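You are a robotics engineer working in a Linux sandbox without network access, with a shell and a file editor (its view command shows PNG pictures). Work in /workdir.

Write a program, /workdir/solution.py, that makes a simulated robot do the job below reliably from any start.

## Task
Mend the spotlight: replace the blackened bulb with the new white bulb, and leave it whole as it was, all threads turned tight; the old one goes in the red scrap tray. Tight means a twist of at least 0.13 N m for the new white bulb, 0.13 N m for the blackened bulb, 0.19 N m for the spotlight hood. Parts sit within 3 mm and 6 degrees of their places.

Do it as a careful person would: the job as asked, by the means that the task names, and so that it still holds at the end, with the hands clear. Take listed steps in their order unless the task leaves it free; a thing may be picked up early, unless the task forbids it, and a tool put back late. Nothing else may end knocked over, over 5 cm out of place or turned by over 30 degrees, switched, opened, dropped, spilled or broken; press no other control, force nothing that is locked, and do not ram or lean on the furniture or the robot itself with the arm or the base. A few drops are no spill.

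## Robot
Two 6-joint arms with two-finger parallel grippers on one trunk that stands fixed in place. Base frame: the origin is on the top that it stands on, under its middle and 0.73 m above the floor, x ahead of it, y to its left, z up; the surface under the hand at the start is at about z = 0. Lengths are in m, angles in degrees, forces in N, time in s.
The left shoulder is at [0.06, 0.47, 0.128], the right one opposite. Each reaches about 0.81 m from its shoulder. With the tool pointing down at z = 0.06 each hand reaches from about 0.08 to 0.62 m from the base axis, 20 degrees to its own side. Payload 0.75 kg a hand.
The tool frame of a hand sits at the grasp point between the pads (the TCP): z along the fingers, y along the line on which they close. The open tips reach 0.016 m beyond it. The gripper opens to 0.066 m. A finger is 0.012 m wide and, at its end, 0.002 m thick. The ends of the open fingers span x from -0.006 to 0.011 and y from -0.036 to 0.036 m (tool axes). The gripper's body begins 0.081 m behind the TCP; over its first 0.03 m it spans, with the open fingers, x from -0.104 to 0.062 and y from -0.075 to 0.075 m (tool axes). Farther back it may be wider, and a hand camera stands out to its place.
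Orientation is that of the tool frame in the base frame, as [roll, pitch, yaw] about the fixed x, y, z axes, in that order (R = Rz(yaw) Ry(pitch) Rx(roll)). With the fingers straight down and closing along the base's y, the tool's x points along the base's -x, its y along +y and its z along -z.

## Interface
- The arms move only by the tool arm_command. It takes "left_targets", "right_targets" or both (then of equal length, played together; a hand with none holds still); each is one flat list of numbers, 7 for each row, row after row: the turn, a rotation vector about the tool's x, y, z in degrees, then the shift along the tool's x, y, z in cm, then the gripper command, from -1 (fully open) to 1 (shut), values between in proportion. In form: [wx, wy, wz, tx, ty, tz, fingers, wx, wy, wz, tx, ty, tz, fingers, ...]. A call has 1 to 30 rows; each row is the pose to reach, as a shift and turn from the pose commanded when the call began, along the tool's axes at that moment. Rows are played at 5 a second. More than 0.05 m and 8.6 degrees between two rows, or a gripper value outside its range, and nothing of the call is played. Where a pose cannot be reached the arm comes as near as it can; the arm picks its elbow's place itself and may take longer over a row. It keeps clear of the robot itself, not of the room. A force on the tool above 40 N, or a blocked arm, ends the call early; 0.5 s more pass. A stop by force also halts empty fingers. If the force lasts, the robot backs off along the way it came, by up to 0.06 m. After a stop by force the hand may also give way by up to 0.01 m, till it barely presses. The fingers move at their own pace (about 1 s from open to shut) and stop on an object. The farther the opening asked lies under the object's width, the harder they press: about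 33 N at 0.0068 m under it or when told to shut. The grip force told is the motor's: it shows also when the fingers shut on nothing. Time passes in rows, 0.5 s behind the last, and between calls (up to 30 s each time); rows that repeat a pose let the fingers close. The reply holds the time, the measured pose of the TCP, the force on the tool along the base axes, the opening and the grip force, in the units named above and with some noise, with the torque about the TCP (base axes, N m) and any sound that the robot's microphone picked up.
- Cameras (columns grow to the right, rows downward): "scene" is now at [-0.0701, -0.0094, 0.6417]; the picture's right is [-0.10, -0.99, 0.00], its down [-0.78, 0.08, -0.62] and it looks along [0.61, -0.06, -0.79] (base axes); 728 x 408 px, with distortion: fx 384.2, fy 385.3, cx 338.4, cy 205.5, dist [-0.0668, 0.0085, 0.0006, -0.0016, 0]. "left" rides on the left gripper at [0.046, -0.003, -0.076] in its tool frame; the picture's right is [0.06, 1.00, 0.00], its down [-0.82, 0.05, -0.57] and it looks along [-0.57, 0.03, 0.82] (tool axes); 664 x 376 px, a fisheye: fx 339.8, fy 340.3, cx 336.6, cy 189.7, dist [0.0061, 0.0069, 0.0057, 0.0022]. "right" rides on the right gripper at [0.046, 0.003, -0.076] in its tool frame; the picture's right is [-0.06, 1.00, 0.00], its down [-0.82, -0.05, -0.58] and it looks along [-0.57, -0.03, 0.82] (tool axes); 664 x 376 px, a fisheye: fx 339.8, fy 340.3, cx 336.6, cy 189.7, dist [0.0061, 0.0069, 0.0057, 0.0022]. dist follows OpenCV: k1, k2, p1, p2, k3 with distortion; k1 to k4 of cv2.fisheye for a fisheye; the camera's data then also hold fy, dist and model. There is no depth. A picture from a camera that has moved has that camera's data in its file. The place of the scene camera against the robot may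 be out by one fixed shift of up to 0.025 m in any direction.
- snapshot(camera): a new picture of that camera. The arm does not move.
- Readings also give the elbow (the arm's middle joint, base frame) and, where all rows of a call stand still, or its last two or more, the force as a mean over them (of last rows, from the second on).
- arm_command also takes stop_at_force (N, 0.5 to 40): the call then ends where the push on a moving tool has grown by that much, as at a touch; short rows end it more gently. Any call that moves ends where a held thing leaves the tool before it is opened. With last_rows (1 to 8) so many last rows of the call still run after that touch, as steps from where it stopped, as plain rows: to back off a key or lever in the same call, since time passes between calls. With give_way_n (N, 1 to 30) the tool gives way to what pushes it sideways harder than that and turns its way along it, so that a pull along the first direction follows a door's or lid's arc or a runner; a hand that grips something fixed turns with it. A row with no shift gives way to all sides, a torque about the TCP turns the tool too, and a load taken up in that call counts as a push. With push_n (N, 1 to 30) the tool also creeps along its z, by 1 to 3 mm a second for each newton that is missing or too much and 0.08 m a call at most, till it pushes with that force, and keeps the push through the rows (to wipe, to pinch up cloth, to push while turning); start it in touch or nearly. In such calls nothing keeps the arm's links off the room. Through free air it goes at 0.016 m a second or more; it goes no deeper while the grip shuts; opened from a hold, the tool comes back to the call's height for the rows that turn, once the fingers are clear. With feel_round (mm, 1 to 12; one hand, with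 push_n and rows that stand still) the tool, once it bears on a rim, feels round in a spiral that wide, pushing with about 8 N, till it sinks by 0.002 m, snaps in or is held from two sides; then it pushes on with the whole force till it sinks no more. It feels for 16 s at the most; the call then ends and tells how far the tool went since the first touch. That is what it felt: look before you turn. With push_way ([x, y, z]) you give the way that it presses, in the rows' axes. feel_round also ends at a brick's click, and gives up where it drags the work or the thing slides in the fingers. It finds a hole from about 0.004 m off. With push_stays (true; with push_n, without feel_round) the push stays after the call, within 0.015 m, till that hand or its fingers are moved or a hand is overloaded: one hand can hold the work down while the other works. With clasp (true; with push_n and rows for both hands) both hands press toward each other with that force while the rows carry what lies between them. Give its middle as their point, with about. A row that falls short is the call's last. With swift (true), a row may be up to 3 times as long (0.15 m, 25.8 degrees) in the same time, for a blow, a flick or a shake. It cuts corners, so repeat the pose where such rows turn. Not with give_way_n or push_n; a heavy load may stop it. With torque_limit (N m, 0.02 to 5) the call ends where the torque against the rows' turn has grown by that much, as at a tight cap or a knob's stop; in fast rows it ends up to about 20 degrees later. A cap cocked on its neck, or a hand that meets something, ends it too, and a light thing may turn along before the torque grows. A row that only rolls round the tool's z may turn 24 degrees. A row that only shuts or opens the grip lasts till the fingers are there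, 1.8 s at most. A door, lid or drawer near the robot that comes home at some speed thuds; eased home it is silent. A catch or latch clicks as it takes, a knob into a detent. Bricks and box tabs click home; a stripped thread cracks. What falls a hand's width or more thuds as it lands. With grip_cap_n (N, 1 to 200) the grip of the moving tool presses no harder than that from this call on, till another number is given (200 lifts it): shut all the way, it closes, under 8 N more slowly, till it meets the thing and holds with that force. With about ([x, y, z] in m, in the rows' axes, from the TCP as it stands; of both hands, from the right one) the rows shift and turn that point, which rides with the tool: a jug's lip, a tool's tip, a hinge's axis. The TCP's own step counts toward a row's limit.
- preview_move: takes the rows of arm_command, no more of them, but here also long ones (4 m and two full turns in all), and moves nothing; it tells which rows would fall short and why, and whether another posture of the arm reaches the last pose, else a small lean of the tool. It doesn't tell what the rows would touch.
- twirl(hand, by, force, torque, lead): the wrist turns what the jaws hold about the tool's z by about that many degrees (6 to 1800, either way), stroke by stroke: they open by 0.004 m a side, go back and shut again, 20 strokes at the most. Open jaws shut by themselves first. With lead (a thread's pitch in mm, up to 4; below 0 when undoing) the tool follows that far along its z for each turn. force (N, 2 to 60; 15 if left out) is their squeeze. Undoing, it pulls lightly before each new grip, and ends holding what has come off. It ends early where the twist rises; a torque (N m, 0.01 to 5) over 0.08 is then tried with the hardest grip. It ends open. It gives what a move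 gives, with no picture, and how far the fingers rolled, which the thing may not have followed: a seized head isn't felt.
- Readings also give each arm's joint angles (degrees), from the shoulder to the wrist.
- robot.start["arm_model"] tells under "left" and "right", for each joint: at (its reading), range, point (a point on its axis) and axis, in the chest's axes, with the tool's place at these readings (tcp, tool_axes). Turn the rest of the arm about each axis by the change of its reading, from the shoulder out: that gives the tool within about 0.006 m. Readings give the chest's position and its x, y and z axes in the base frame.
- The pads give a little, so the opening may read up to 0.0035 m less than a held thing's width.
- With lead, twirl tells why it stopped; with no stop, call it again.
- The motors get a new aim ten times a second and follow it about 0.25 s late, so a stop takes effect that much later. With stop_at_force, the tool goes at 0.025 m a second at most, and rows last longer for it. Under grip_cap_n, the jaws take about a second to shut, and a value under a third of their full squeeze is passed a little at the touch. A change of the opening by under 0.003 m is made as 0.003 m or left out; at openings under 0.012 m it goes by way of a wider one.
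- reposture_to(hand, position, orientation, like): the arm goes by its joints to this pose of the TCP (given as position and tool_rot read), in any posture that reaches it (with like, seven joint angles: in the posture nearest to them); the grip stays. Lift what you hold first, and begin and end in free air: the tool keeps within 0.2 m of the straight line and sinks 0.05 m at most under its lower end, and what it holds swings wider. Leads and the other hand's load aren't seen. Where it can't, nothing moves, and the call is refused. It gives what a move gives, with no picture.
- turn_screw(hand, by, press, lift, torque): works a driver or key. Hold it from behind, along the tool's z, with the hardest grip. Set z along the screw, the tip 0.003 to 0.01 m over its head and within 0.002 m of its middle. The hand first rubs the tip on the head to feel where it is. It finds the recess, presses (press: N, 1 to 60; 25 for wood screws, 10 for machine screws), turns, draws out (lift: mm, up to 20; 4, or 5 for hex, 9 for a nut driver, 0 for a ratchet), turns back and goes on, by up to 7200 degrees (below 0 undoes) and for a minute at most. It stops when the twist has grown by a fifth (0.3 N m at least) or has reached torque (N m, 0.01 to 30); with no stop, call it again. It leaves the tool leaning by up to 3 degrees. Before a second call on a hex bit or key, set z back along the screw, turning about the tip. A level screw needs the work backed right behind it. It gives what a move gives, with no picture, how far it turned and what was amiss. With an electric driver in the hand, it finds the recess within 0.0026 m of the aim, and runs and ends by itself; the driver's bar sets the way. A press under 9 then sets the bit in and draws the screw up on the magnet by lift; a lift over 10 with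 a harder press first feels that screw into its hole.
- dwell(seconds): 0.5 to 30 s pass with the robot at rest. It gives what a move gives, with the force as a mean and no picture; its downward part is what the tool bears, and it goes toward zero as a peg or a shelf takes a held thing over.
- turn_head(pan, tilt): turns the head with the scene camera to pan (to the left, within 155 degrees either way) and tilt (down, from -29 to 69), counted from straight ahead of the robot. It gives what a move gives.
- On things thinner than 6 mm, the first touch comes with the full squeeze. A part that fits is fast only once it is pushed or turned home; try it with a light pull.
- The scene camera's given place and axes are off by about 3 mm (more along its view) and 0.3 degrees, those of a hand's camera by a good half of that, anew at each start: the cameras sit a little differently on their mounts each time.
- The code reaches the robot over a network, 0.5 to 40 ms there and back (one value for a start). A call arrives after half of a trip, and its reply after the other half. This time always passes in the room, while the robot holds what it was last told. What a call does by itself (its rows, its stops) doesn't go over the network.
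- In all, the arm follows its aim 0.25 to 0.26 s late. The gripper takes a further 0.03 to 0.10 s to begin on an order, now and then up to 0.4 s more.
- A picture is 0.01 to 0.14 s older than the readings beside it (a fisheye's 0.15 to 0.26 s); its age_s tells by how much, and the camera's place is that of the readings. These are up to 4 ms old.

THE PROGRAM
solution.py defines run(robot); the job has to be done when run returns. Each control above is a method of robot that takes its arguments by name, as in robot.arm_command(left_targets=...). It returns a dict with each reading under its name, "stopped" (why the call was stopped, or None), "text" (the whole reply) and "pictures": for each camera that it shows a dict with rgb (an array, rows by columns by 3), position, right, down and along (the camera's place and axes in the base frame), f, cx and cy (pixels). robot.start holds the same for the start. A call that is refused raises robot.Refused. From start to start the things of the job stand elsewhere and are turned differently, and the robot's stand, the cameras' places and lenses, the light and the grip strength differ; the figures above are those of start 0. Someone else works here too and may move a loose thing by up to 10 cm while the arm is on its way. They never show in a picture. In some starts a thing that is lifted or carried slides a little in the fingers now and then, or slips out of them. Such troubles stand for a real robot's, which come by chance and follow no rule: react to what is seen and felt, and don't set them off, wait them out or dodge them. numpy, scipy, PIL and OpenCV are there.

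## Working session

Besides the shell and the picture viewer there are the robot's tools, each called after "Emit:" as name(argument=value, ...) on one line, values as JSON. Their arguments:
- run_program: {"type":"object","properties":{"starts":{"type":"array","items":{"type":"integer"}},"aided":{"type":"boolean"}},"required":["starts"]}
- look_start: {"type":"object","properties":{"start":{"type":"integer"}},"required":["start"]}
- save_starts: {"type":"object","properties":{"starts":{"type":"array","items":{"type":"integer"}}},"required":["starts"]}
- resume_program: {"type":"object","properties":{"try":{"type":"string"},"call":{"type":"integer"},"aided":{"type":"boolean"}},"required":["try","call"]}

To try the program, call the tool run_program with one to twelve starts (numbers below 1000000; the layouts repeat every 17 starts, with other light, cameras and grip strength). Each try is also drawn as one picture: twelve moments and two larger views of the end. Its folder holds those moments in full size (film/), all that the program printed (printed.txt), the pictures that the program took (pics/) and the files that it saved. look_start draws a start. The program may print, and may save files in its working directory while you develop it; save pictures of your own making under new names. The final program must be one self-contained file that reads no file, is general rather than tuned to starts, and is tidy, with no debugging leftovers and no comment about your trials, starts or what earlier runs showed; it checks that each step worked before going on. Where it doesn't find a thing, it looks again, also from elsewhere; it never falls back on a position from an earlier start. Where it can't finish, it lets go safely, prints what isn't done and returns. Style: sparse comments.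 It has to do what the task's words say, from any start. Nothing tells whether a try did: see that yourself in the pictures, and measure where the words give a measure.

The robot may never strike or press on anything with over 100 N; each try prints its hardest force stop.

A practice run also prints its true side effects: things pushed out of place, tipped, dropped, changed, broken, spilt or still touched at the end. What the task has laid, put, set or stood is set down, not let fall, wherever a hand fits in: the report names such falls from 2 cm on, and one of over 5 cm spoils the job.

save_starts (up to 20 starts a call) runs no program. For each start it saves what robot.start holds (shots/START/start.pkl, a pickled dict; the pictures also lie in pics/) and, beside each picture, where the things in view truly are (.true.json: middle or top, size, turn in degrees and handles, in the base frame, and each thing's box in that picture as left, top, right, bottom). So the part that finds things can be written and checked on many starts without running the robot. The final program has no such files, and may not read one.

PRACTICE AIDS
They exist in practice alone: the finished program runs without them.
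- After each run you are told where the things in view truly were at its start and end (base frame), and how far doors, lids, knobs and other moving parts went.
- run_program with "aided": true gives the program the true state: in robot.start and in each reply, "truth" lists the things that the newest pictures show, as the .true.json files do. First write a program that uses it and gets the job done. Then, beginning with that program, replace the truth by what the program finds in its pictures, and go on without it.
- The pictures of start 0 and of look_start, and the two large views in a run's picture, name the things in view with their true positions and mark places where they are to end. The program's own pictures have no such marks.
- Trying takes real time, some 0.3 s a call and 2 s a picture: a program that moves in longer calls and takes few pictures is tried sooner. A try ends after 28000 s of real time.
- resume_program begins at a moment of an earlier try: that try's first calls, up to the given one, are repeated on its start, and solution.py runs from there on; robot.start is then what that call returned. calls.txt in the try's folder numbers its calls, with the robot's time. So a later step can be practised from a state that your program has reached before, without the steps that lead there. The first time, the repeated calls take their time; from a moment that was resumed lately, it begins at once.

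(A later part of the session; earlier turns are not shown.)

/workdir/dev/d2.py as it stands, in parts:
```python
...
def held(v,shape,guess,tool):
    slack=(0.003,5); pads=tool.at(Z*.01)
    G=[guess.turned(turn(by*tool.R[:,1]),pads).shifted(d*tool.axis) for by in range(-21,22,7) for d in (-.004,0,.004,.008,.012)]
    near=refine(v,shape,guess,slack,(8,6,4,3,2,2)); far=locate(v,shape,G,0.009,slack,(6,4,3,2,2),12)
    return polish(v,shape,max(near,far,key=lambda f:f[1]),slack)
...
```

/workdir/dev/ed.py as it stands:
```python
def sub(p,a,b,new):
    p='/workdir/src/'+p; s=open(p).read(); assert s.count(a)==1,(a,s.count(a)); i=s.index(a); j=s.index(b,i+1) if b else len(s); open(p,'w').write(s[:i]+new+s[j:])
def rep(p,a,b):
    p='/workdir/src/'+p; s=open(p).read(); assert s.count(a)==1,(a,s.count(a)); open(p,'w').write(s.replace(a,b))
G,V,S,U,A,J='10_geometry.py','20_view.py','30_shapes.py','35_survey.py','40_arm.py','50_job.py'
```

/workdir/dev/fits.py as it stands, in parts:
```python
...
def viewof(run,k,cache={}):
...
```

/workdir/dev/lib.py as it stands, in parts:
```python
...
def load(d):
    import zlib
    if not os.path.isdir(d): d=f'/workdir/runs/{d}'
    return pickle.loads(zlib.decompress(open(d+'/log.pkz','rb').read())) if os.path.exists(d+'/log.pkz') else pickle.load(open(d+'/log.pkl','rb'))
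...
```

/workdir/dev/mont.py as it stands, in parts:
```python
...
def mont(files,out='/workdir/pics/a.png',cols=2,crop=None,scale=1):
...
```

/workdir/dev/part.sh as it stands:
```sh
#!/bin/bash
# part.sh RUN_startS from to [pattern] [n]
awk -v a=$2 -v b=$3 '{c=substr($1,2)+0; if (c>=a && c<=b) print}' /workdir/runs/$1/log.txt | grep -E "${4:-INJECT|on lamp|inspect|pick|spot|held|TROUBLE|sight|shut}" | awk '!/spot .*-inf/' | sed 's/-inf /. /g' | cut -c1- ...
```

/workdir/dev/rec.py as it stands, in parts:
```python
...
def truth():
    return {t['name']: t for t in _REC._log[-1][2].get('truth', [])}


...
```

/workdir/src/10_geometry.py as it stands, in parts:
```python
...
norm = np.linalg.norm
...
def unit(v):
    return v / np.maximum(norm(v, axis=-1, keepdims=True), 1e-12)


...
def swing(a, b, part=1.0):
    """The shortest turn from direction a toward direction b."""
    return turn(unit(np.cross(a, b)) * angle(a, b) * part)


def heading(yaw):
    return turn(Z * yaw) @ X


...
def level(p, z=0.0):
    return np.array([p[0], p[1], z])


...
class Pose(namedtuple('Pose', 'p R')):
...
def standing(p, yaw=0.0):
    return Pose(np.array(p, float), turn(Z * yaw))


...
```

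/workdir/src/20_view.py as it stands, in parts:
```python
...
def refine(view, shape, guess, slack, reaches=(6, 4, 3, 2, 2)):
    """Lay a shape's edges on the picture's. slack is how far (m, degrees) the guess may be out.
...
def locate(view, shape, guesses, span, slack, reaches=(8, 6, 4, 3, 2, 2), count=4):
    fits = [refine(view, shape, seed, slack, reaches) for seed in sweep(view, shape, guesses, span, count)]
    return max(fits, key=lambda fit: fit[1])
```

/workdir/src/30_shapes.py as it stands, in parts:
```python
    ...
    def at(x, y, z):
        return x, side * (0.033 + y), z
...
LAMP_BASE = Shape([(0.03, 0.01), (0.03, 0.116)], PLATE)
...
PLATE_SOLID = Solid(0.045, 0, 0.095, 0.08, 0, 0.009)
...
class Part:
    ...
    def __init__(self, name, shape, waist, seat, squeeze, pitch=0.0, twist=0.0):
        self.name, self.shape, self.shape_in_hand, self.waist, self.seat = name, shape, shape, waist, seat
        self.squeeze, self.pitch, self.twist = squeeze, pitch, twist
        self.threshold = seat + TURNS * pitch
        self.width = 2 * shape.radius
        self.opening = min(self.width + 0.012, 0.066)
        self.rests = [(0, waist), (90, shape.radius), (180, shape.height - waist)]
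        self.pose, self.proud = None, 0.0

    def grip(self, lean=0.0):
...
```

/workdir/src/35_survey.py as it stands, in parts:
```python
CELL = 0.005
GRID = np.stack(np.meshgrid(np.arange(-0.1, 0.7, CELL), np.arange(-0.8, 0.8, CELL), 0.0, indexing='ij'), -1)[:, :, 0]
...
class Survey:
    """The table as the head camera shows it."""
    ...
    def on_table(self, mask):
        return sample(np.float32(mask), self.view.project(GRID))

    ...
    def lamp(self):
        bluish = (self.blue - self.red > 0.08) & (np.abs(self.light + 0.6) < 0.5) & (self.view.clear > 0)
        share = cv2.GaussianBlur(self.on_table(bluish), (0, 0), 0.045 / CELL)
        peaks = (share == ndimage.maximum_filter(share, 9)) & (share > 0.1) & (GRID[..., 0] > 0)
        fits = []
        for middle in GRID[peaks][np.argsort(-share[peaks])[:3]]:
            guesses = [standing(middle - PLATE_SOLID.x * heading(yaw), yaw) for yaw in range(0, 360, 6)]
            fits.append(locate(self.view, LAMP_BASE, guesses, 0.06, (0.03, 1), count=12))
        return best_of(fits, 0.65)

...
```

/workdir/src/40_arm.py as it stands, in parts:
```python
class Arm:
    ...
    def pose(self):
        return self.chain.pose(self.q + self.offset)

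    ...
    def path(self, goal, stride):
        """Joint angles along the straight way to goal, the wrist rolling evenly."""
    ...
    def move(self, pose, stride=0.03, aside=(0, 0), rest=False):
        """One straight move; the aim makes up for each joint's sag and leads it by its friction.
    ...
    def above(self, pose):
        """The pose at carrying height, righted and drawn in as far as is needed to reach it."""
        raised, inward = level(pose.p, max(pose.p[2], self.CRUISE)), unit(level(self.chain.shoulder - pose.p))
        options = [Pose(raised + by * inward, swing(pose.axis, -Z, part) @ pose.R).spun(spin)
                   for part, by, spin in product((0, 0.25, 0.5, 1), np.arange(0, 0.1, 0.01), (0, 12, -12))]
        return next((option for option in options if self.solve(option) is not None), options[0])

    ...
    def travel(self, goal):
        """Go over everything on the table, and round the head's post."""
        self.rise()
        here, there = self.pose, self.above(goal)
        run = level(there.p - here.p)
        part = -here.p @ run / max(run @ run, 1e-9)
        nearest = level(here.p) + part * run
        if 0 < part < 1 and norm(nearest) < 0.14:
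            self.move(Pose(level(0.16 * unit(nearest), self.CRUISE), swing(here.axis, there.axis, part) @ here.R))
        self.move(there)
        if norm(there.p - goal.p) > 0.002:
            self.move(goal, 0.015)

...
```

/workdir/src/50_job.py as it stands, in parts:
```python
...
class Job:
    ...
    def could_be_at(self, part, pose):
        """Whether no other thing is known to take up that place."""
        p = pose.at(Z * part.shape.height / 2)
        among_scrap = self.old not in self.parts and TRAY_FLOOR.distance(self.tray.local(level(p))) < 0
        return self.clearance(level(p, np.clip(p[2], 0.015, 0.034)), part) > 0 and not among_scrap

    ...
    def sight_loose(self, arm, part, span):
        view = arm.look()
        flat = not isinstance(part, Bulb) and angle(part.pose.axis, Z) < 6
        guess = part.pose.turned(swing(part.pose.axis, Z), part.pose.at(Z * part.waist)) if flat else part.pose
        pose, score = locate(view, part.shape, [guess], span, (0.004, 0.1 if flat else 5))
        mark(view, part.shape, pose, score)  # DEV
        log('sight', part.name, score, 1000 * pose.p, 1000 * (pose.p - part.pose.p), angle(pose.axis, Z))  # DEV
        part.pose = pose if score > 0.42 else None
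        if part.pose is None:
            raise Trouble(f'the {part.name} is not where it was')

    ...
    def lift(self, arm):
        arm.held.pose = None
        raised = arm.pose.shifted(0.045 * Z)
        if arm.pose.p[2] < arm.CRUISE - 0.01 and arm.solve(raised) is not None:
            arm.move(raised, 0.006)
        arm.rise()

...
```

```bash
cd /workdir && dev/part.sh 031_start55 477 600 "" 40; echo; dev/part.sh 031_start58 278 520 "INJECT|on lamp|inspect|pick|TROUBLE|sight|best_of|candidate" 60; cat dev/fits.py | head -50
```

```text
c477 p60 t688 TROUBLE put the lens back drop mount:1406 slip_over:1414 g:1538 approach_lamp:1083 hover:1010 go:963 travel:816 _dropping_move
c488 p62 t705 on lamp lens 0.5428 0.8 0.3674
c492 p63 t710 inspect lens 0.2895 [0.179 0.132 0.017] -155.1 85.68
c497 p64 t715 inspect lens 0.2913 [0.178 0.134 0.019] -158.5 88.79
c502 p65 t720 inspect lens 0.3969 [0.189 0.239 0.031] 67.04 95.6
c507 p66 t726 inspect lens 0.4203 [0.187 0.235 0.033] 66.98 89.52
c516 p68 t750 inspect lens 0.5774 [0.237 0.212 0.035] 67.09 89.75
c516 p68 t750 pick lens left 0 [-inf]
c516 p68 t750 pick lens left -38 [. . . -1.356 -1.146 -1.381 -1.806 -4.032 -4.439 -4.781 . . -0.8589 -0.9535 -1.048 -1.225 -1.367 -1.679 -3.
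c521 p69 t759 sight lens 0.1123 [236.3 192.9  33.9] [11.5 10.5 -1. ] 90.46
c521 p69 t759 TROUBLE put the lens back the lens is not where it was mount:1406 slip_over:1413 fetch:1282 g:1538 pick_up:1249 grasp:1159 clo
c534 p71 t781 on lamp lens 0.5308 0.8025 0.3621
c538 p72 t786 inspect lens 0.2539 [0.179 0.134 0.018] -156.3 87.79
c543 p73 t790 inspect lens 0.2737 [0.178 0.135 0.02 ] -158.5 90.19
c548 p74 t796 inspect lens 0.3564 [0.17  0.219 0.029] -112.9 83.75
c553 p75 t802 inspect lens 0.43 [0.197 0.232 0.012] 66.89 90.26
c562 p77 t827 inspect lens 0.4649 [0.124 0.262 0.025] 66.84 93.56
c567 p78 t832 inspect lens 0.4907 [0.123 0.243 0.023] -23.05 85.44
c572 p79 t837 inspect lens 0.5835 [0.237 0.211 0.036] 67 89.75
c572 p79 t837 pick lens left 0 [-inf]
c572 p79 t837 pick lens left -38 [. . . -1.301 -0.9993 -1.234 -1.659 -3.954 -4.387 -4.733 . . -0.7115 -0.8413 -0.9483 -1.101 -1.22 -1.532 -3
c577 p80 t846 sight lens 0.09191 [225.9 195.4  34.8] [ 1.8 14.2 -0.8] 90.11
c577 p80 t846 TROUBLE put the lens back the lens is not where it was mount:1406 slip_over:1413 fetch:1282 g:1538 pick_up:1249 grasp:1159 clo
c590 p82 t868 on lamp lens 0.5357 0.8072 0.3702
c594 p83 t873 inspect lens 0.2589 [0.187 0.132 0.018] -92.27 85.99
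c599 p84 t878 inspect lens 0.2674 [0.179 0.133 0.02 ] -154.8 88.21

c278 p36 t415 TROUBLE screw the new bulb in drop mount:1406 stand_bulb:1353 go:963 travel:815 _dropping_move:1513
c285 p37 t427 best_of [0.44 0.4 0.35]
c288 p38 t430 best_of [0.7 0.38]
c288 p38 t430 best_of [0.98 0.14 0.12]
c292 p39 t437 on lamp new bulb 0.3394 0.2494 0.1301
c292 p39 t437 candidate 0.5095 [0.34 0.04 0.02]
c292 p39 t437 candidate 0.4267 [ 0.187 -0.011  0.021]
c292 p39 t437 candidate 0.4101 [0.202 0.155 0.02 ]
c292 p39 t437 candidate 0.4063 [0.111 0.232 0.059]
c298 p40 t452 inspect new bulb 0.2211 [0.19  0.001 0.012] 154.9 69.12
c303 p41 t457 inspect new bulb 0.2829 [0.182 0.    0.016] 167.1 70.91
c310 p42 t470 inspect new bulb 0.2951 [0.239 0.154 0.024] -148.5 64.39
c315 p43 t475 inspect new bulb 0.2854 [0.177 0.127 0.026] 5.445 69.63
c320 p44 t482 best_of [0.44 0.39 0.36]
c323 p45 t485 best_of [0.41 0.39 0.37]
c326 p46 t489 best_of [0.46 0.46 0.38]
c326 p46 t489 TROUBLE screw the new bulb in the spotlight or the tray is not in sight mount:1406 stand_bulb:1347 fetch:1281 find:1043 inspec
c331 p47 t497 best_of [0.42 0.41 0.37]
c334 p48 t500 best_of [0.44 0.37]
c337 p49 t504 best_of [0.63 0.46 0.39]
c337 p49 t504 TROUBLE screw the new bulb in the spotlight or the tray is not in sight recover:1449 look_round:923
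c342 p50 t511 best_of [0.45 0.41 0.39]
c345 p51 t514 best_of [0.7 0.41 0.39]
c345 p51 t514 best_of [0.98 0.12]
c349 p52 t522 on lamp new bulb 0.3531 0.2216 0.2542
c349 p52 t522 candidate 0.5219 [0.32  0.043 0.059]
c349 p52 t522 candidate 0.4674 [ 0.184 -0.011  0.029]
c349 p52 t522 candidate 0.4003 [0.202 0.155 0.02 ]
c349 p52 t522 candidate 0.4187 [0.11  0.232 0.059]
c354 p53 t536 inspect new bulb 0.2793 [0.173 0.001 0.023] 168.9 70.93
c359 p54 t541 inspect new bulb 0.3557 [0.174 0.001 0.025] 168.5 74.16
c366 p55 t554 inspect new bulb 0.2809 [0.239 0.154 0.024] -147.7 70.24
c371 p56 t559 inspect new bulb 0.2899 [0.178 0.126 0.024] 6.379 69.26
c376 p57 t566 best_of [0.43 0.4 0.38]
c379 p58 t569 best_of [0.7 0.39 0.36]
c379 p58 t569 best_of [0.98 0.11 0.04]
c379 p58 t569 candidate 0.6201 [0.187 0.084 0.02 ]
c379 p58 t569 candidate 0.5579 [0.201 0.054 0.02 ]
c379 p58 t569 candidate 0.5983 [ 0.285 -0.141  0.029]
c379 p58 t569 candidate 0.5079 [0.321 0.044 0.059]
c383 p59 t598 inspect new bulb 0.4037 [ 0.192  0.103 -0.006] -95.21 84.99
c388 p60 t602 inspect new bulb 0.3756 [0.202 0.076 0.003] 128.7 68.34
c393 p61 t608 inspect new bulb 0.2678 [0.208 0.073 0.011] 1.658 85.87
c398 p62 t613 inspect new bulb 0.3599 [0.2   0.081 0.035] 1.956 101.5
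c404 p63 t624 inspect new bulb 0.6333 [ 0.292 -0.129  0.015] -130.6 56.04
c409 p64 t629 inspect new bulb 0.8553 [ 0.284 -0.137  0.005] -130.5 15.59
c414 p65 t635 inspect new bulb 0.2819 [0.177 0.004 0.013] 167 76.87
c419 p66 t641 inspect new bulb 0.3721 [0.174 0.002 0.023] 170.9 68.55
c424 p67 t646 inspect new bulb 0.5066 [ 0.281 -0.141  0.03 ] -135.9 31.62
c429 p68 t652 inspect new bulb 0.5695 [ 0.283 -0.135  0.017] -123.8 25.24
c435 p69 t662 inspect new bulb 0.2429 [0.202 0.093 0.022] 135.4 77.25
c440 p70 t667 inspect new bulb 0.3764 [0.199 0.072 0.01 ] 123.2 77.55
c440 p70 t667 pick new bulb right 36 [. . 2.12 2.262 2.07 2.855 2.877 2.331 . -inf]
c448 p71 t685 sight new bulb 0.3269 [ 303.8 -119.8    2.5] [11.2  9.4 -0.7] 28.54
c448 p71 t685 TROUBLE screw the new bulb in the new bulb is not where it was mount:1406 stand_bulb:1347 fetch:1282 g:1538 pick_up:1249 grasp
c458 p72 t704 best_of [0.39 0.35]
c461 p73 t707 best_of [0.44 0.4 0.39]
c464 p74 t711 best_of [0.67 0.37]
c464 p74 t711 best_of [0.98 0.16 0.09]
c468 p75 t718 on lamp new bulb 0.3496 0.2292 0.1624
"""fits.py run:pic run:pic ... [cols=3 scale=.8]  -> pics/a.png with the marked fits"""
from lib import *
def viewof(run,k,cache={}):
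    if run not in cache:
        d=glob.glob(f'/workdir/runs/{run}')[0] if '_' in run else glob.glob(f'/workdir/runs/{run}_*')[0]
        L=load(d); fs=sorted([f for f in glob.glob(d+'/pics/*.png') if int(os.path.basename(f).split('_')[0])>0],key=lambda f:int(os.path.basename(f).split('_')[0]))
        cache[run]=(fs,[r for n,kw,r in L if n=='snapshot'])
    fs,S=cache[run]; v=View(loadpic(fs[k])); v.fits=[]; v.truth={t['name']:t for t in S[k].get('truth',[])}; v.clear0=v.clear.copy()
    for tag,kw in S[k].get('notes',[]):
        if tag=='view': v.p,v.R=kw['p'],kw['R']; v.tool=kw['tool'] and Pose(*kw['tool'])
        if tag=='fit':
            c=np.float32(np.unpackbits(kw['clear'])[:v.clear.size].reshape(v.clear.shape)); v.fits.append((eval(kw['shape']),Pose(*kw['pose']),kw['score'],c))
    if v.fits: v.clear=v.fits[0][3]
    return v
if __name__=='__main__':
    kw=dict(cols=3,scale=.8); out=[]; run=None
    for a in sys.argv[1:]:
        if '=' in a: k,x=a.split('='); kw[k]=eval(x); continue
        if ':' in a: run,a=a.split(':')
        v=viewof(run,int(a)); im=show(v,[(s,p) for s,p,_,_ in v.fits if s],1)
        cv2.putText(im,f'{run} p{a} '+' '.join(f'{f[2]:.2f}' for f in v.fits),(5,im.shape[0]-8),0,.6,(255,255,0),2); out.append(im)
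    mont(out,**kw)
```

```bash
cd /workdir/dev && python fits.py 031_start55:61 68 69 031_start58:37 38 44 cols=3 scale=0.85
```

```text
(no output)
```

View /workdir/pics/a.png

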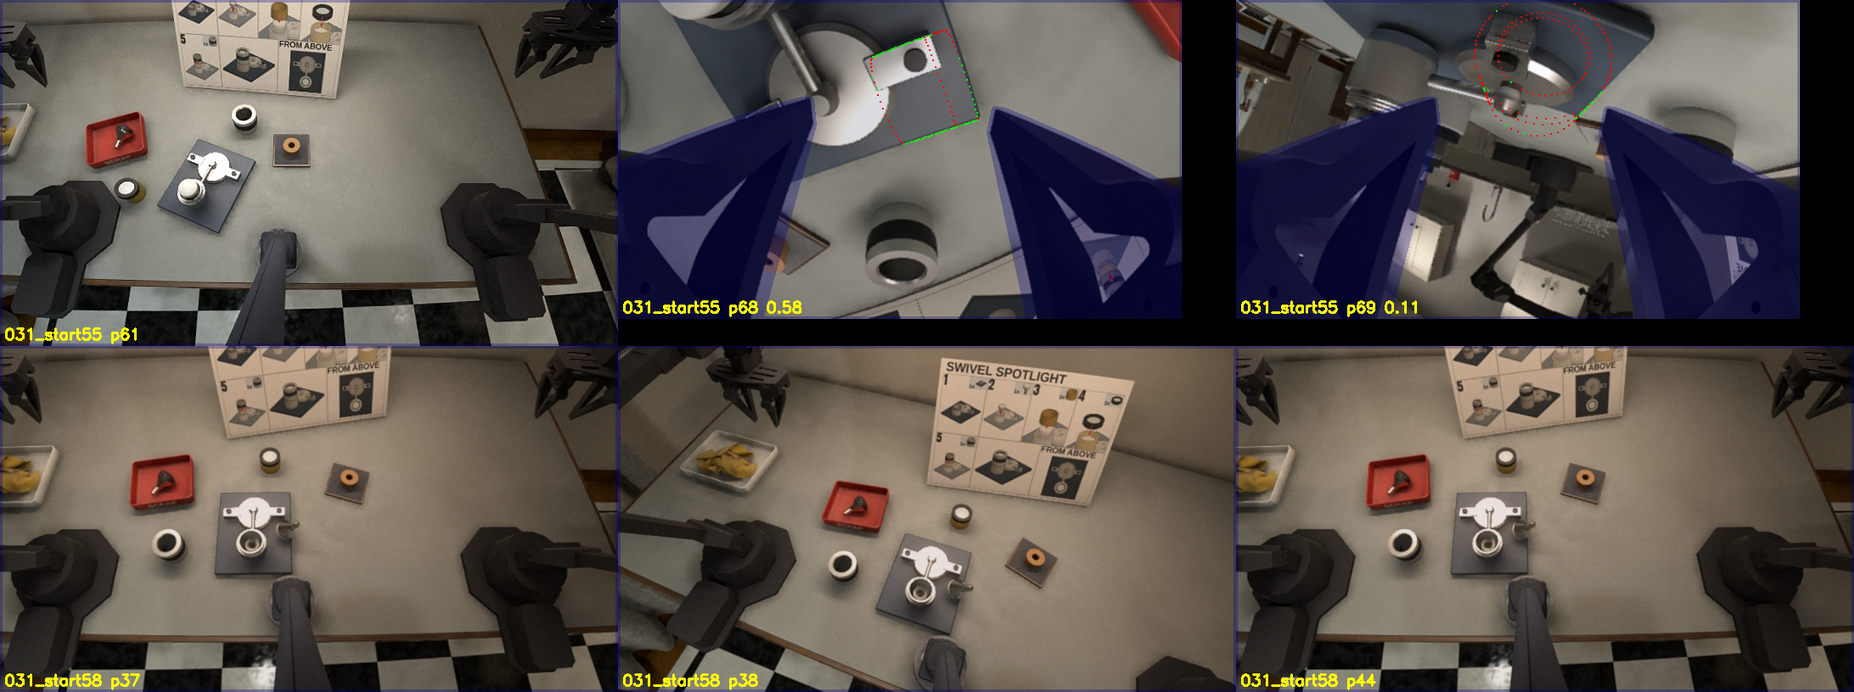

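```bash
cd /workdir/dev && cat lib.py | head -40; grep -E "best_of|survey" ../runs/031_start58/log.txt | head -20; cat > f1.py <<'E'
from fits import *
import lib
for k in (0,37,38,44):
    v=viewof('031_start58',k); v.clear=v.clear0
    if v.fisheye: continue
    s=Survey(v)
    bluish = (s.blue - s.red > 0.08) & (np.abs(s.light + 0.6) < 0.5) & (s.view.clear > 0)
    share = cv2.GaussianBlur(s.on_table(bluish), (0, 0), 0.045 / CELL)
    peaks = (share == ndimage.maximum_filter(share, 9)) & (share > 0.1) & (GRID[..., 0] > 0)
    print(k, GRID[peaks], share[peaks], {n:np.round(t.get('middle',t.get('top')),3) for n,t in v.truth.items() if 'spot' in n})
E
python f1.py
```

```text
import sys; sys.path.insert(0,'/workdir/dev')
from tools import *
import time, copy
for _f in sorted(glob.glob('/workdir/src/*.py')): exec(compile(open(_f).read(),_f,'exec'))
from scipy.optimize import least_squares
LAY=pickle.load(open('/workdir/dev/layouts.pkl','rb'))
def rpy(a): return Rotation.from_euler('xyz',a,degrees=True).as_matrix()
def load(d):
    import zlib
    if not os.path.isdir(d): d=f'/workdir/runs/{d}'
    return pickle.loads(zlib.decompress(open(d+'/log.pkz','rb').read())) if os.path.exists(d+'/log.pkz') else pickle.load(open(d+'/log.pkl','rb'))
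def shots(run):
    """views of a run with .side,.tool(read pose),.width,.truth,.call"""
    d=f'/workdir/runs/{run}'
    if not os.path.isdir(d): d=glob.glob(d+'*')[0]
    L=load(d)
    fs=sorted([f for f in glob.glob(d+'/pics/*.png') if not os.path.basename(f).startswith('000')],key=lambda f:int(os.path.basename(f).split('_')[0]))
    out=[];last=L[0][2];k=0
    for i,(n,kw,r) in enumerate(L):
        if n=='snapshot':
            if k>=len(fs): break
            v=View(loadpic(fs[k])); v.file=fs[k]; k+=1; s=v.side=kw['camera']; v.call=i; v.truth={t['name']:t for t in r.get('truth',[])}; v.notes=r.get('notes',[]); v.reply=last
            if s!='scene': v.tool=Pose(np.array(last[s+'_position']),rpy(last[s+'_tool_rot'])); v.width=last[s+'_gripper_width']
            out.append(v)
        elif 'left_position' in r: last=r
    return out
def show(v,items,scale=2,crop=None):
    sets=[]
    good=[];bad=[]
    for shape,pose in items:
        P,uv,n,s=trace(v,shape,pose); o,g=v.edge_offsets(uv,n,s,2); vis=sample(v.clear,uv)>.5; g=(g>.4)&(np.abs(o)<1)
        good+=list(uv[vis&g]); bad+=list(uv[vis&~g])
    img=(v.rgb*(0.7+0.3*v.clear[...,None])+[0,0,40]*(1-v.clear[...,None])).astype(np.uint8)
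    return dots(v,[bad,good],scale,crop,img)
ID=Pose(np.zeros(3),np.eye(3))
def mount_of(v):
    w=copy.copy(v); w.p,w.R=v.tool.inverse()@Pose(v.p,v.R)
    f,sc=locate(w,FINGERS,[ID],0.006,(0.003,0.2))
    return f.inverse()@Pose(w.p,w.R)
def start_mounts(s):
c11 p2 t11 best_of [0.86 0.39 0.35]
c11 p2 t11 best_of [0.99 0.07]
c11 p2 t11 survey [0.116 0.069 0.   ] 1.343 [0.28  0.291 0.   ] [ 0.281 -0.142 -0.001]
c27 p5 t44 best_of [0.86 0.38]
c27 p5 t44 best_of [0.98 0.01]
c27 p5 t44 survey [0.118 0.072 0.   ] 1.337 [0.282 0.294 0.   ] [ 0.282 -0.139  0.   ]
c35 p7 t58 best_of [0.86 0.39 0.37]
c35 p7 t58 best_of [0.98 0.09 0.07]
c35 p7 t58 survey [0.119 0.072 0.   ] 1.342 [0.282 0.294 0.   ] [ 0.283 -0.139 -0.001]
c48 p10 t85 best_of [0.86 0.39 0.39]
c48 p10 t85 best_of [0.98 0.08]
c48 p10 t85 survey [0.118 0.072 0.   ] 1.344 [0.282 0.294 0.   ] [ 0.282 -0.139  0.   ]
c240 p30 t348 best_of [0.87 0.39 0.35]
c240 p30 t348 best_of [0.98 0.09 0.08]
c240 p30 t348 survey [0.118 0.073 0.   ] 0.9265 [0.282 0.294 0.   ] [ 0.283 -0.139 -0.001]
c245 p31 t357 best_of [0.87 0.39 0.38]
c245 p31 t357 best_of [0.98 0.18 0.08]
c245 p31 t357 survey [0.118 0.073 0.   ] 0.939 [0.282 0.294 0.   ] [ 0.282 -0.139  0.   ]
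c285 p37 t427 best_of [0.44 0.4 0.35]
c288 p38 t430 best_of [0.7 0.38]Traceback (most recent call last):
  File "/workdir/dev/f1.py", line 10, in <module>
    print(k, GRID[peaks], share[peaks], {n:np.round(t.get('middle',t.get('top')),3) for n,t in v.truth.items() if 'spot' in n})
                                           ~~~~~~~~^^^^^^^^^^^^^^^^^^^^^^^^^^^^^^^^
    return _wrapfunc(a, 'round', decimals=decimals, out=out)
    return _wrapit(obj, method, *args, **kwds)
    result = getattr(arr, method)(*args, **kwds)
TypeError: unsupported operand type(s) for *: 'NoneType' and 'float'
```

```bash
cd /workdir/dev && cat > f1.py <<'E'
from fits import *
import lib
out=[]
for k in (2,30,31,37,38,44):
    v=viewof('031_start58',k); v.clear=v.clear0
    if v.fisheye: continue
    s=Survey(v)
    bluish = (s.blue - s.red > 0.08) & (np.abs(s.light + 0.6) < 0.5) & (s.view.clear > 0)
    share = cv2.GaussianBlur(s.on_table(bluish), (0, 0), 0.045 / CELL)
    peaks = (share == ndimage.maximum_filter(share, 9)) & (share > 0.1) & (GRID[..., 0] > 0)
    print(k, GRID[peaks], share[peaks])
    f=locate(v,LAMP_BASE,[standing((0.118,0.073,0),0.9)],0.02,(0.03,1)); print(f[1],f[0].p,f[0].yaw)
    im=v.rgb.copy(); im[bluish]=(0,0,255); out.append(im)
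mont(out,cols=3,scale=.8)
E
python f1.py
```

```text
2 [[ 0.09   0.04   0.   ]
 [ 0.52  -0.03   0.   ]
 [ 0.575 -0.205  0.   ]] [0.5097 0.1017 0.1502]
0.8676384406810588 [0.1162 0.0692 0.0003] 1.4905226489281274
30 [[ 0.095  0.04   0.   ]
 [ 0.52  -0.02   0.   ]
 [ 0.58  -0.195  0.   ]] [0.4912 0.1176 0.1456]
0.8756675917467239 [0.1176 0.0731 0.0008] 1.0779322372837867
31 [[ 0.095  0.04   0.   ]
 [ 0.52  -0.02   0.   ]
 [ 0.58  -0.195  0.   ]] [0.4967 0.1057 0.1439]
0.8740505638359771 [0.1176 0.073  0.0007] 1.0494543828326384
37 [[ 0.08   0.035  0.   ]
 [ 0.52  -0.02   0.   ]
 [ 0.58  -0.195  0.   ]] [0.4648 0.1104 0.149 ]
0.8426724202222828 [ 0.1181  0.0734 -0.0006] 1.0851515357041053
38 [[ 0.085  0.04   0.   ]
 [ 0.58  -0.205  0.   ]] [0.4567 0.146 ]
0.8318990988916406 [ 0.1185  0.072  -0.0006] 0.9804642324282807
44 [[ 0.08   0.04   0.   ]
 [ 0.525 -0.02   0.   ]
 [ 0.575 -0.195  0.   ]] [0.4651 0.1028 0.1509]
0.8415662740184402 [ 0.1181  0.0735 -0.0007] 1.1188797723497101
```

View /workdir/pics/a.png

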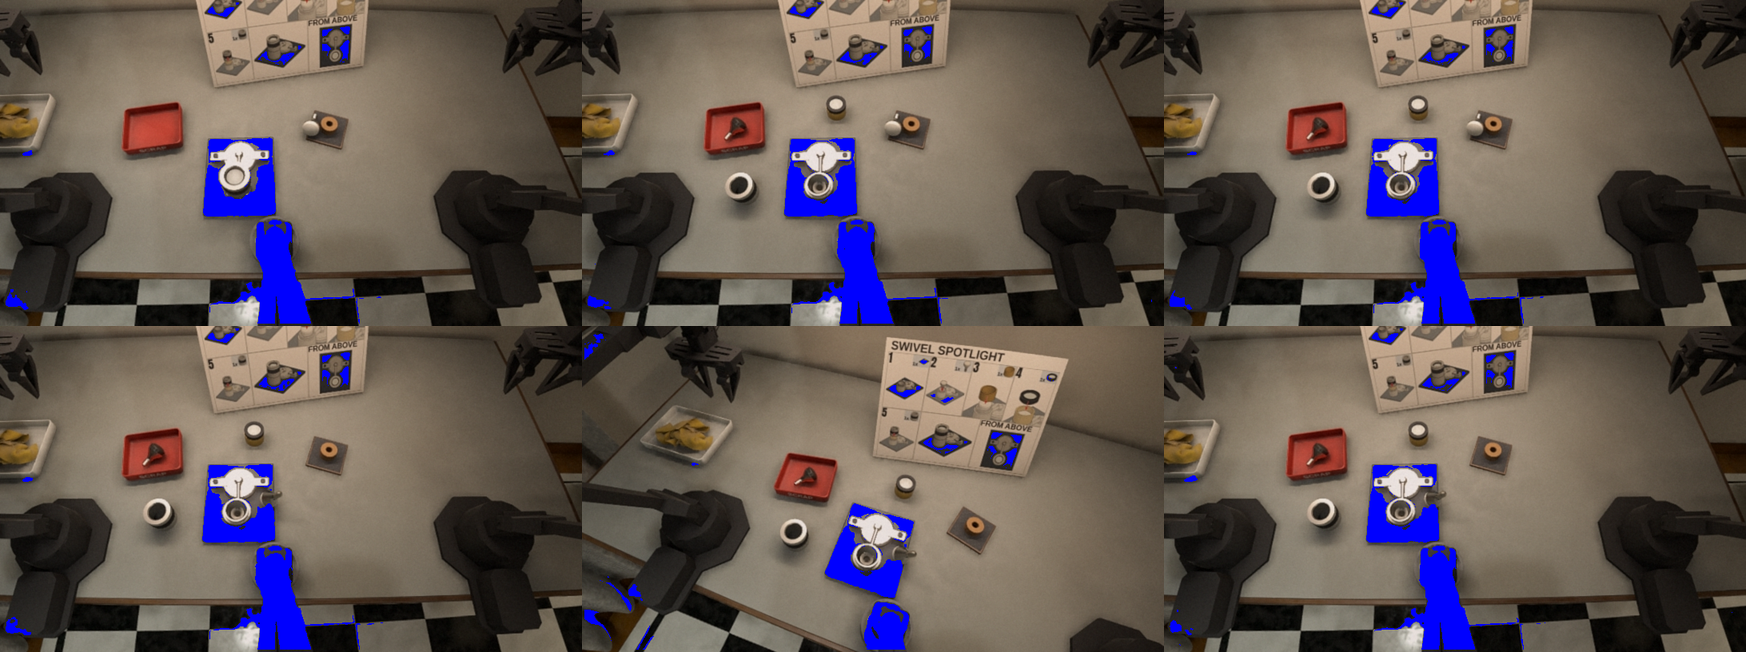

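```bash
cd /workdir/dev && cat > f2.py <<'E'
from ed import *
rep(U,"""        share = cv2.GaussianBlur(self.on_table(bluish), (0, 0), 0.045 / CELL)
        peaks = (share == ndimage.maximum_filter(share, 9)) & (share > 0.1) & (GRID[..., 0] > 0)
""","""        beyond_post = GRID[..., 0] > 0.05
        share = cv2.GaussianBlur(self.on_table(bluish) * beyond_post, (0, 0), 0.045 / CELL)
        peaks = (share == ndimage.maximum_filter(share, 9)) & (share > 0.1)
""")
rep(A,"""            self.move(Pose(level(0.16 * unit(nearest), self.CRUISE), swing(here.axis, there.axis, part) @ here.R))
""","""            self.move(self.above(Pose(0.16 * unit(nearest), swing(here.axis, there.axis, part) @ here.R)))
""")
rep(S,"""        self.pose, self.proud = None, 0.0
""","""        self.pose, self.proud, self.not_at = None, 0.0, []
""")
rep(J,"""        \"\"\"Whether no other thing is known to take up that place.\"\"\"
        p = pose.at(Z * part.shape.height / 2)
""","""        \"\"\"Whether that place is not known to be empty, or taken up by another thing.\"\"\"
        p = pose.at(Z * part.shape.height / 2)
        if any(norm(level(p - empty)) < 0.015 for empty in part.not_at):
            return False
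""")
rep(J,"""        part.pose = pose if score > 0.42 else None
        if part.pose is None:
""","""        if score < 0.25:
            part.not_at.append(guess.at(Z * part.shape.height / 2))
        part.pose = pose if score > 0.42 else None
        if part.pose is None:
""")
rep(J,"""        arm.held.pose = None
        raised""","""        arm.held.pose, arm.held.not_at = None, []
        raised""")
E
python f2.py; cat > f3.py <<'E'
from fits import *
import lib
res=[]
for d in sorted(glob.glob('/workdir/runs/029_*')+glob.glob('/workdir/runs/03[01]_*')+glob.glob('/workdir/runs/02[4568]_*')):
    run=os.path.basename(d)
    L=load(d); S=[kw['camera'] for n,kw,r in L if n=='snapshot']; ks=[i for i,c in enumerate(S) if c=='scene']
    row=[]
    for k in (ks[0],ks[-1]):
        v=viewof(run,k); v.clear=v.clear0; s=Survey(v); l=s.lamp()
        t=[t for n,t in v.truth.items() if n=='spotlight' or 'swivel' in n]
        bluish = (s.blue - s.red > 0.08) & (np.abs(s.light + 0.6) < 0.5) & (s.view.clear > 0)
        share = cv2.GaussianBlur(s.on_table(bluish)*(GRID[...,0]>0.05), (0, 0), 0.045 / CELL)
        m=GRID[np.unravel_index(share.argmax(),share.shape)]
        row.append(None if l is None else f'{1000*norm(level(l.at(X*0.045))-m):.0f}mm {share.max():.2f} {refine(v,LAMP_BASE,l,(0.03,1),(2,))[1]:.2f}')
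    print(run,row)
E
time python f3.py
```

```text
   best_of [np.float64(0.94), np.float64(0.52), np.float64(0.49)];   best_of [np.float64(0.94), np.float64(0.52), np.float64(0.42)];024_start0 ['46mm 0.53 0.95', '43mm 0.51 0.95']
   best_of [np.float64(0.91), np.float64(0.47), np.float64(0.39)];   best_of [np.float64(0.91), np.float64(0.46), np.float64(0.39)];024_start1 ['64mm 0.55 0.91', '57mm 0.53 0.91']
   best_of [np.float64(0.88), np.float64(0.46)];   best_of [np.float64(0.89), np.float64(0.45)];024_start2 ['56mm 0.51 0.90', '54mm 0.52 0.90']
   best_of [np.float64(0.94), np.float64(0.46), np.float64(0.28)];   best_of [np.float64(0.95), np.float64(0.48), np.float64(0.42)];024_start3 ['39mm 0.56 0.95', '37mm 0.56 0.95']
   best_of [np.float64(0.85), np.float64(0.5)];   best_of [np.float64(0.85), np.float64(0.5)];024_start4 ['58mm 0.52 0.86', '59mm 0.50 0.86']
   best_of [np.float64(0.91), np.float64(0.43), np.float64(0.41)];   best_of [np.float64(0.92), np.float64(0.47), np.float64(0.35)];024_start6 ['46mm 0.53 0.92', '47mm 0.54 0.93']
   best_of [np.float64(0.88), np.float64(0.46), np.float64(0.38)];   best_of [np.float64(0.88), np.float64(0.46), np.float64(0.37)];024_start7 ['58mm 0.50 0.89', '59mm 0.51 0.89']
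   best_of [np.float64(0.91), np.float64(0.38), np.float64(0.37)];   best_of [np.float64(0.88), np.float64(0.38), np.float64(0.36)];024_start8 ['48mm 0.55 0.92', '51mm 0.53 0.92']
   best_of [np.float64(0.88), np.float64(0.56), np.float64(0.5)];   best_of [np.float64(0.89), np.float64(0.54), np.float64(0.5)];025_start11 ['55mm 0.52 0.91', '56mm 0.48 0.90']
   best_of [np.float64(0.83), np.float64(0.44), np.float64(0.44)];   best_of [np.float64(0.77), np.float64(0.45), np.float64(0.44)];025_start12 ['59mm 0.52 0.85', '54mm 0.49 0.78']
   best_of [np.float64(0.93), np.float64(0.57), np.float64(0.52)];   best_of [np.float64(0.93), np.float64(0.57), np.float64(0.52)];025_start13 ['45mm 0.55 0.94', '45mm 0.54 0.94']
   best_of [np.float64(0.89), np.float64(0.5), np.float64(0.28)];   best_of [np.float64(0.89), np.float64(0.51), np.float64(0.32)];025_start14 ['42mm 0.55 0.92', '43mm 0.54 0.92']
   best_of [np.float64(0.93), np.float64(0.48), np.float64(0.38)];   best_of [np.float64(0.94), np.float64(0.49), np.float64(0.31)];025_start9 ['49mm 0.53 0.94', '47mm 0.53 0.94']
   best_of [np.float64(0.88), np.float64(0.57), np.float64(0.46)];   best_of [np.float64(0.88), np.float64(0.58), np.float64(0.48)];026_start11 ['55mm 0.52 0.90', '52mm 0.49 0.90']
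   best_of [np.float64(0.84), np.float64(0.45), np.float64(0.44)];   best_of [np.float64(0.81), np.float64(0.45), np.float64(0.44)];026_start12 ['59mm 0.52 0.85', '58mm 0.52 0.85']
   best_of [np.float64(0.93), np.float64(0.58), np.float64(0.51)];   best_of [np.float64(0.93), np.float64(0.52), np.float64(0.51)];026_start13 ['45mm 0.54 0.94', '46mm 0.55 0.94']
   best_of [np.float64(0.89), np.float64(0.5), np.float64(0.28)];   best_of [np.float64(0.91), np.float64(0.45), np.float64(0.32)];026_start14 ['42mm 0.55 0.92', '54mm 0.54 0.91']
   best_of [np.float64(0.91), np.float64(0.51), np.float64(0.49)];   best_of [np.float64(0.89), np.float64(0.51), np.float64(0.51)];026_start15 ['53mm 0.55 0.92', '62mm 0.52 0.90']
   best_of [np.float64(0.93), np.float64(0.49), np.float64(0.37)];   best_of [np.float64(0.94), np.float64(0.51), np.float64(0.49)];026_start9 ['51mm 0.53 0.94', '50mm 0.53 0.94']
   best_of [np.float64(0.94), np.float64(0.49), np.float64(0.44)];   best_of [np.float64(0.94), np.float64(0.53), np.float64(0.45)];028_start0 ['44mm 0.53 0.95', '47mm 0.52 0.95']
   best_of [np.float64(0.88), np.float64(0.55), np.float64(0.5)];   best_of [np.float64(0.89), np.float64(0.54), np.float64(0.47)];028_start11 ['55mm 0.52 0.91', '57mm 0.51 0.91']
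   best_of [np.float64(0.93), np.float64(0.55), np.float64(0.53)];   best_of [np.float64(0.93), np.float64(0.53), np.float64(0.47)];028_start13 ['45mm 0.55 0.93', '43mm 0.53 0.94']
   best_of [np.float64(0.89), np.float64(0.47), np.float64(0.35)];   best_of [np.float64(0.92), np.float64(0.45), np.float64(0.29)];028_start14 ['42mm 0.55 0.91', '43mm 0.55 0.94']
   best_of [np.float64(0.9), np.float64(0.5), np.float64(0.46)];   best_of [np.float64(0.9), np.float64(0.51), np.float64(0.47)];028_start15 ['53mm 0.55 0.92', '54mm 0.54 0.91']
   best_of [np.float64(0.85), np.float64(0.5)];   best_of [np.float64(0.85), np.float64(0.5)];028_start4 ['58mm 0.52 0.86', '57mm 0.52 0.86']
   best_of [np.float64(0.92), np.float64(0.41), np.float64(0.34)];   best_of [np.float64(0.91), np.float64(0.42), np.float64(0.33)];029_start40 ['43mm 0.55 0.93', '46mm 0.55 0.92']
   best_of [np.float64(0.89), np.float64(0.42), np.float64(0.39)];   best_of [np.float64(0.9), np.float64(0.42), np.float64(0.39)];029_start41 ['60mm 0.51 0.90', '63mm 0.49 0.91']
   best_of [np.float64(0.93), np.float64(0.36), np.float64(0.35)];   best_of [np.float64(0.92), np.float64(0.37), np.float64(0.36)];029_start42 ['47mm 0.55 0.93', '48mm 0.56 0.93']
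   best_of [np.float64(0.93), np.float64(0.6), np.float64(0.27)];   best_of [np.float64(0.93), np.float64(0.6), np.float64(0.49)];029_start43 ['48mm 0.53 0.94', '49mm 0.53 0.93']
   best_of [np.float64(0.89), np.float64(0.49), np.float64(0.43)];   best_of [np.float64(0.89), np.float64(0.49), np.float64(0.43)];029_start44 ['48mm 0.55 0.92', '47mm 0.55 0.92']
   best_of [np.float64(0.9), np.float64(0.5), np.float64(0.46)];   best_of [np.float64(0.9), np.float64(0.49), np.float64(0.45)];029_start45 ['57mm 0.50 0.91', '56mm 0.49 0.91']
   best_of [np.float64(0.83), np.float64(0.46), np.float64(0.44)];   best_of [np.float64(0.82), np.float64(0.46), np.float64(0.44)];029_start46 ['57mm 0.54 0.84', '58mm 0.53 0.83']
   best_of [np.float64(0.95), np.float64(0.61), np.float64(0.57)];   best_of [np.float64(0.93), np.float64(0.63), np.float64(0.58)];029_start47 ['39mm 0.54 0.96', '40mm 0.53 0.95']
   best_of [np.float64(0.86), np.float64(0.45), np.float64(0.33)];   best_of [np.float64(0.91), np.float64(0.45), np.float64(0.33)];029_start48 ['47mm 0.56 0.90', '47mm 0.56 0.93']
   best_of [np.float64(0.9), np.float64(0.59), np.float64(0.51)];   best_of [np.float64(0.9), np.float64(0.58), np.float64(0.51)];029_start49 ['53mm 0.54 0.92', '53mm 0.54 0.92']
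   best_of [np.float64(0.93), np.float64(0.54), np.float64(0.49)];   best_of [np.float64(0.94), np.float64(0.53), np.float64(0.49)];029_start50 ['45mm 0.54 0.95', '43mm 0.54 0.95']
   best_of [np.float64(0.93), np.float64(0.47), np.float64(0.4)];   best_of [np.float64(0.95), np.float64(0.48), np.float64(0.37)];029_start51 ['45mm 0.57 0.94', '48mm 0.57 0.95']
   best_of [np.float64(0.87), np.float64(0.52), np.float64(0.38)];   best_of [np.float64(0.88), np.float64(0.52), np.float64(0.38)];030_start52 ['54mm 0.54 0.88', '55mm 0.50 0.90']
   best_of [np.float64(0.89), np.float64(0.47)];   best_of [np.float64(0.89), np.float64(0.47)];030_start53 ['57mm 0.51 0.90', '58mm 0.50 0.90']
   best_of [np.float64(0.94), np.float64(0.48), np.float64(0.43)];   best_of [np.float64(0.93), np.float64(0.43), np.float64(0.33)];030_start54 ['43mm 0.53 0.94', '52mm 0.51 0.94']
   best_of [np.float64(0.86), np.float64(0.55)];   best_of [np.float64(0.85), np.float64(0.55), np.float64(0.44)];030_start55 ['53mm 0.55 0.86', '56mm 0.51 0.86']
   best_of [np.float64(0.91), np.float64(0.49), np.float64(0.47)];   best_of [np.float64(0.9), np.float64(0.53), np.float64(0.37)];030_start56 ['41mm 0.53 0.92', '44mm 0.52 0.90']
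   best_of [np.float64(0.92), np.float64(0.45), np.float64(0.34)];   best_of [np.float64(0.91), np.float64(0.42), np.float64(0.34)];030_start57 ['43mm 0.55 0.93', '42mm 0.54 0.92']
   best_of [np.float64(0.86), np.float64(0.39), np.float64(0.38)];   best_of [np.float64(0.85), np.float64(0.4), np.float64(0.39)];030_start58 ['64mm 0.47 0.88', '58mm 0.47 0.87']
   best_of [np.float64(0.91), np.float64(0.37), np.float64(0.35)];   best_of [np.float64(0.91), np.float64(0.36), np.float64(0.36)];030_start59 ['48mm 0.52 0.92', '48mm 0.50 0.92']
   best_of [np.float64(0.87), np.float64(0.51), np.float64(0.41)];   best_of [np.float64(0.88), np.float64(0.51), np.float64(0.37)];031_start52 ['54mm 0.54 0.88', '57mm 0.54 0.90']
   best_of [np.float64(0.94), np.float64(0.47), np.float64(0.43)];   best_of [np.float64(0.94), np.float64(0.44), np.float64(0.39)];031_start54 ['43mm 0.54 0.95', '45mm 0.54 0.94']
   best_of [np.float64(0.86), np.float64(0.55)];   best_of [np.float64(0.86), np.float64(0.53), np.float64(0.45)];031_start55 ['54mm 0.54 0.87', '52mm 0.53 0.86']
   best_of [np.float64(0.92), np.float64(0.52), np.float64(0.51)];   best_of [np.float64(0.93), np.float64(0.53), np.float64(0.51)];031_start56 ['46mm 0.53 0.93', '44mm 0.53 0.93']
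   best_of [np.float64(0.86), np.float64(0.39), np.float64(0.35)];   best_of [np.float64(0.84), np.float64(0.47), np.float64(0.4)];031_start58 ['64mm 0.47 0.88', '64mm 0.45 0.85']
   best_of [np.float64(0.92), np.float64(0.49), np.float64(0.34)];   best_of [np.float64(0.91), np.float64(0.5), np.float64(0.48)];031_start60 ['46mm 0.54 0.93', '47mm 0.53 0.93']
real	1m55.688s
user	1m55.432s
sys	0m0.292s
```

```bash
cd /workdir/dev && python - <<'E'
from ed import *
rep(U,"standing(middle - PLATE_SOLID.x * heading(yaw), yaw)","standing(middle, yaw)")
E
sed -i 's/l.at(X\*0.045)/l.p/' f3.py; time python f3.py | sed 's/   best_of \[[^]]*\];//g' | tr -d "'[]," | paste - - 
```

```text
024_start0 25mm 0.53 0.95 24mm 0.51 0.95	024_start1 25mm 0.55 0.91 18mm 0.53 0.91
024_start2 18mm 0.51 0.90 17mm 0.52 0.91	024_start3 8mm 0.56 0.95 9mm 0.56 0.95
024_start4 37mm 0.52 0.86 39mm 0.50 0.85	024_start6 10mm 0.53 0.92 5mm 0.54 0.93
024_start7 25mm 0.50 0.89 24mm 0.51 0.89	024_start8 3mm 0.55 0.92 6mm 0.53 0.92
025_start11 22mm 0.52 0.91 21mm 0.48 0.90	025_start12 36mm 0.52 0.85 34mm 0.49 0.78
025_start13 3mm 0.55 0.94 9mm 0.54 0.94	025_start14 27mm 0.55 0.92 26mm 0.54 0.92
025_start9 18mm 0.53 0.94 21mm 0.53 0.94	026_start11 26mm 0.52 0.91 19mm 0.49 0.90
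026_start12 36mm 0.52 0.85 35mm 0.52 0.86	026_start13 3mm 0.54 0.94 9mm 0.55 0.94
026_start14 27mm 0.55 0.92 33mm 0.54 0.91	026_start15 27mm 0.55 0.92 36mm 0.52 0.90
026_start9 23mm 0.53 0.95 27mm 0.53 0.94	028_start0 20mm 0.53 0.95 24mm 0.52 0.95
028_start11 22mm 0.52 0.91 26mm 0.51 0.91	028_start13 3mm 0.55 0.93 2mm 0.53 0.94
028_start14 27mm 0.55 0.92 26mm 0.55 0.94	028_start15 27mm 0.55 0.92 26mm 0.54 0.92
028_start4 37mm 0.52 0.86 36mm 0.52 0.86	029_start40 4mm 0.55 0.93 6mm 0.55 0.92
029_start41 25mm 0.51 0.90 25mm 0.49 0.91	029_start42 4mm 0.55 0.93 14mm 0.56 0.93
029_start43 23mm 0.53 0.94 27mm 0.53 0.93	029_start44 4mm 0.55 0.92 5mm 0.55 0.92
029_start45 24mm 0.50 0.92 23mm 0.49 0.91	029_start46 33mm 0.54 0.85 36mm 0.53 0.84
029_start47 11mm 0.54 0.95 8mm 0.53 0.94	029_start48 30mm 0.56 0.90 27mm 0.56 0.93
029_start49 26mm 0.54 0.92 25mm 0.54 0.92	029_start50 23mm 0.54 0.95 23mm 0.54 0.95
029_start51 19mm 0.57 0.94 21mm 0.57 0.95	030_start52 14mm 0.54 0.88 15mm 0.50 0.89
030_start53 22mm 0.51 0.91 20mm 0.50 0.90	030_start54 15mm 0.53 0.94 15mm 0.51 0.94
030_start55 31mm 0.55 0.86 35mm 0.51 0.86	030_start56 4mm 0.53 0.92 3mm 0.52 0.90
030_start57 2mm 0.55 0.93 3mm 0.54 0.92	030_start58 25mm 0.47 0.88 24mm 0.47 0.87
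030_start59 4mm 0.52 0.92 3mm 0.50 0.92	031_start52 14mm 0.54 0.88 18mm 0.54 0.90
031_start54 10mm 0.54 0.95 11mm 0.54 0.94	031_start55 36mm 0.54 0.87 34mm 0.53 0.87
031_start56 10mm 0.53 0.93 3mm 0.53 0.93	031_start58 25mm 0.47 0.88 19mm 0.45 0.85
031_start60 22mm 0.54 0.93 23mm 0.53 0.93	
real	1m55.328s
user	1m55.221s
sys	0m0.289s
```

```bash
cd /workdir; cat src/*.py | grep -v '# DEV$' | awk 'length>120 {print length": "$0}'
```

```text
123:     return lens_rings(z) + [ring(0.0245, z + 0.039, 1, -1), ring(0.0245, z + 0.039, -1, 1), ring(0.0165, z + 0.039, 1, -1)]
121:         return best_of([locate(self.view, HOLDER, [standing(level(p))], 0.01, (0.003, 1), (3, 2, 2)) for p in tops], 0.6)
121:         found = list(GRID[(depth == ndimage.maximum_filter(depth, 7)) & (depth > 0.016)]) + self.places(bright, 30, 1500)
```

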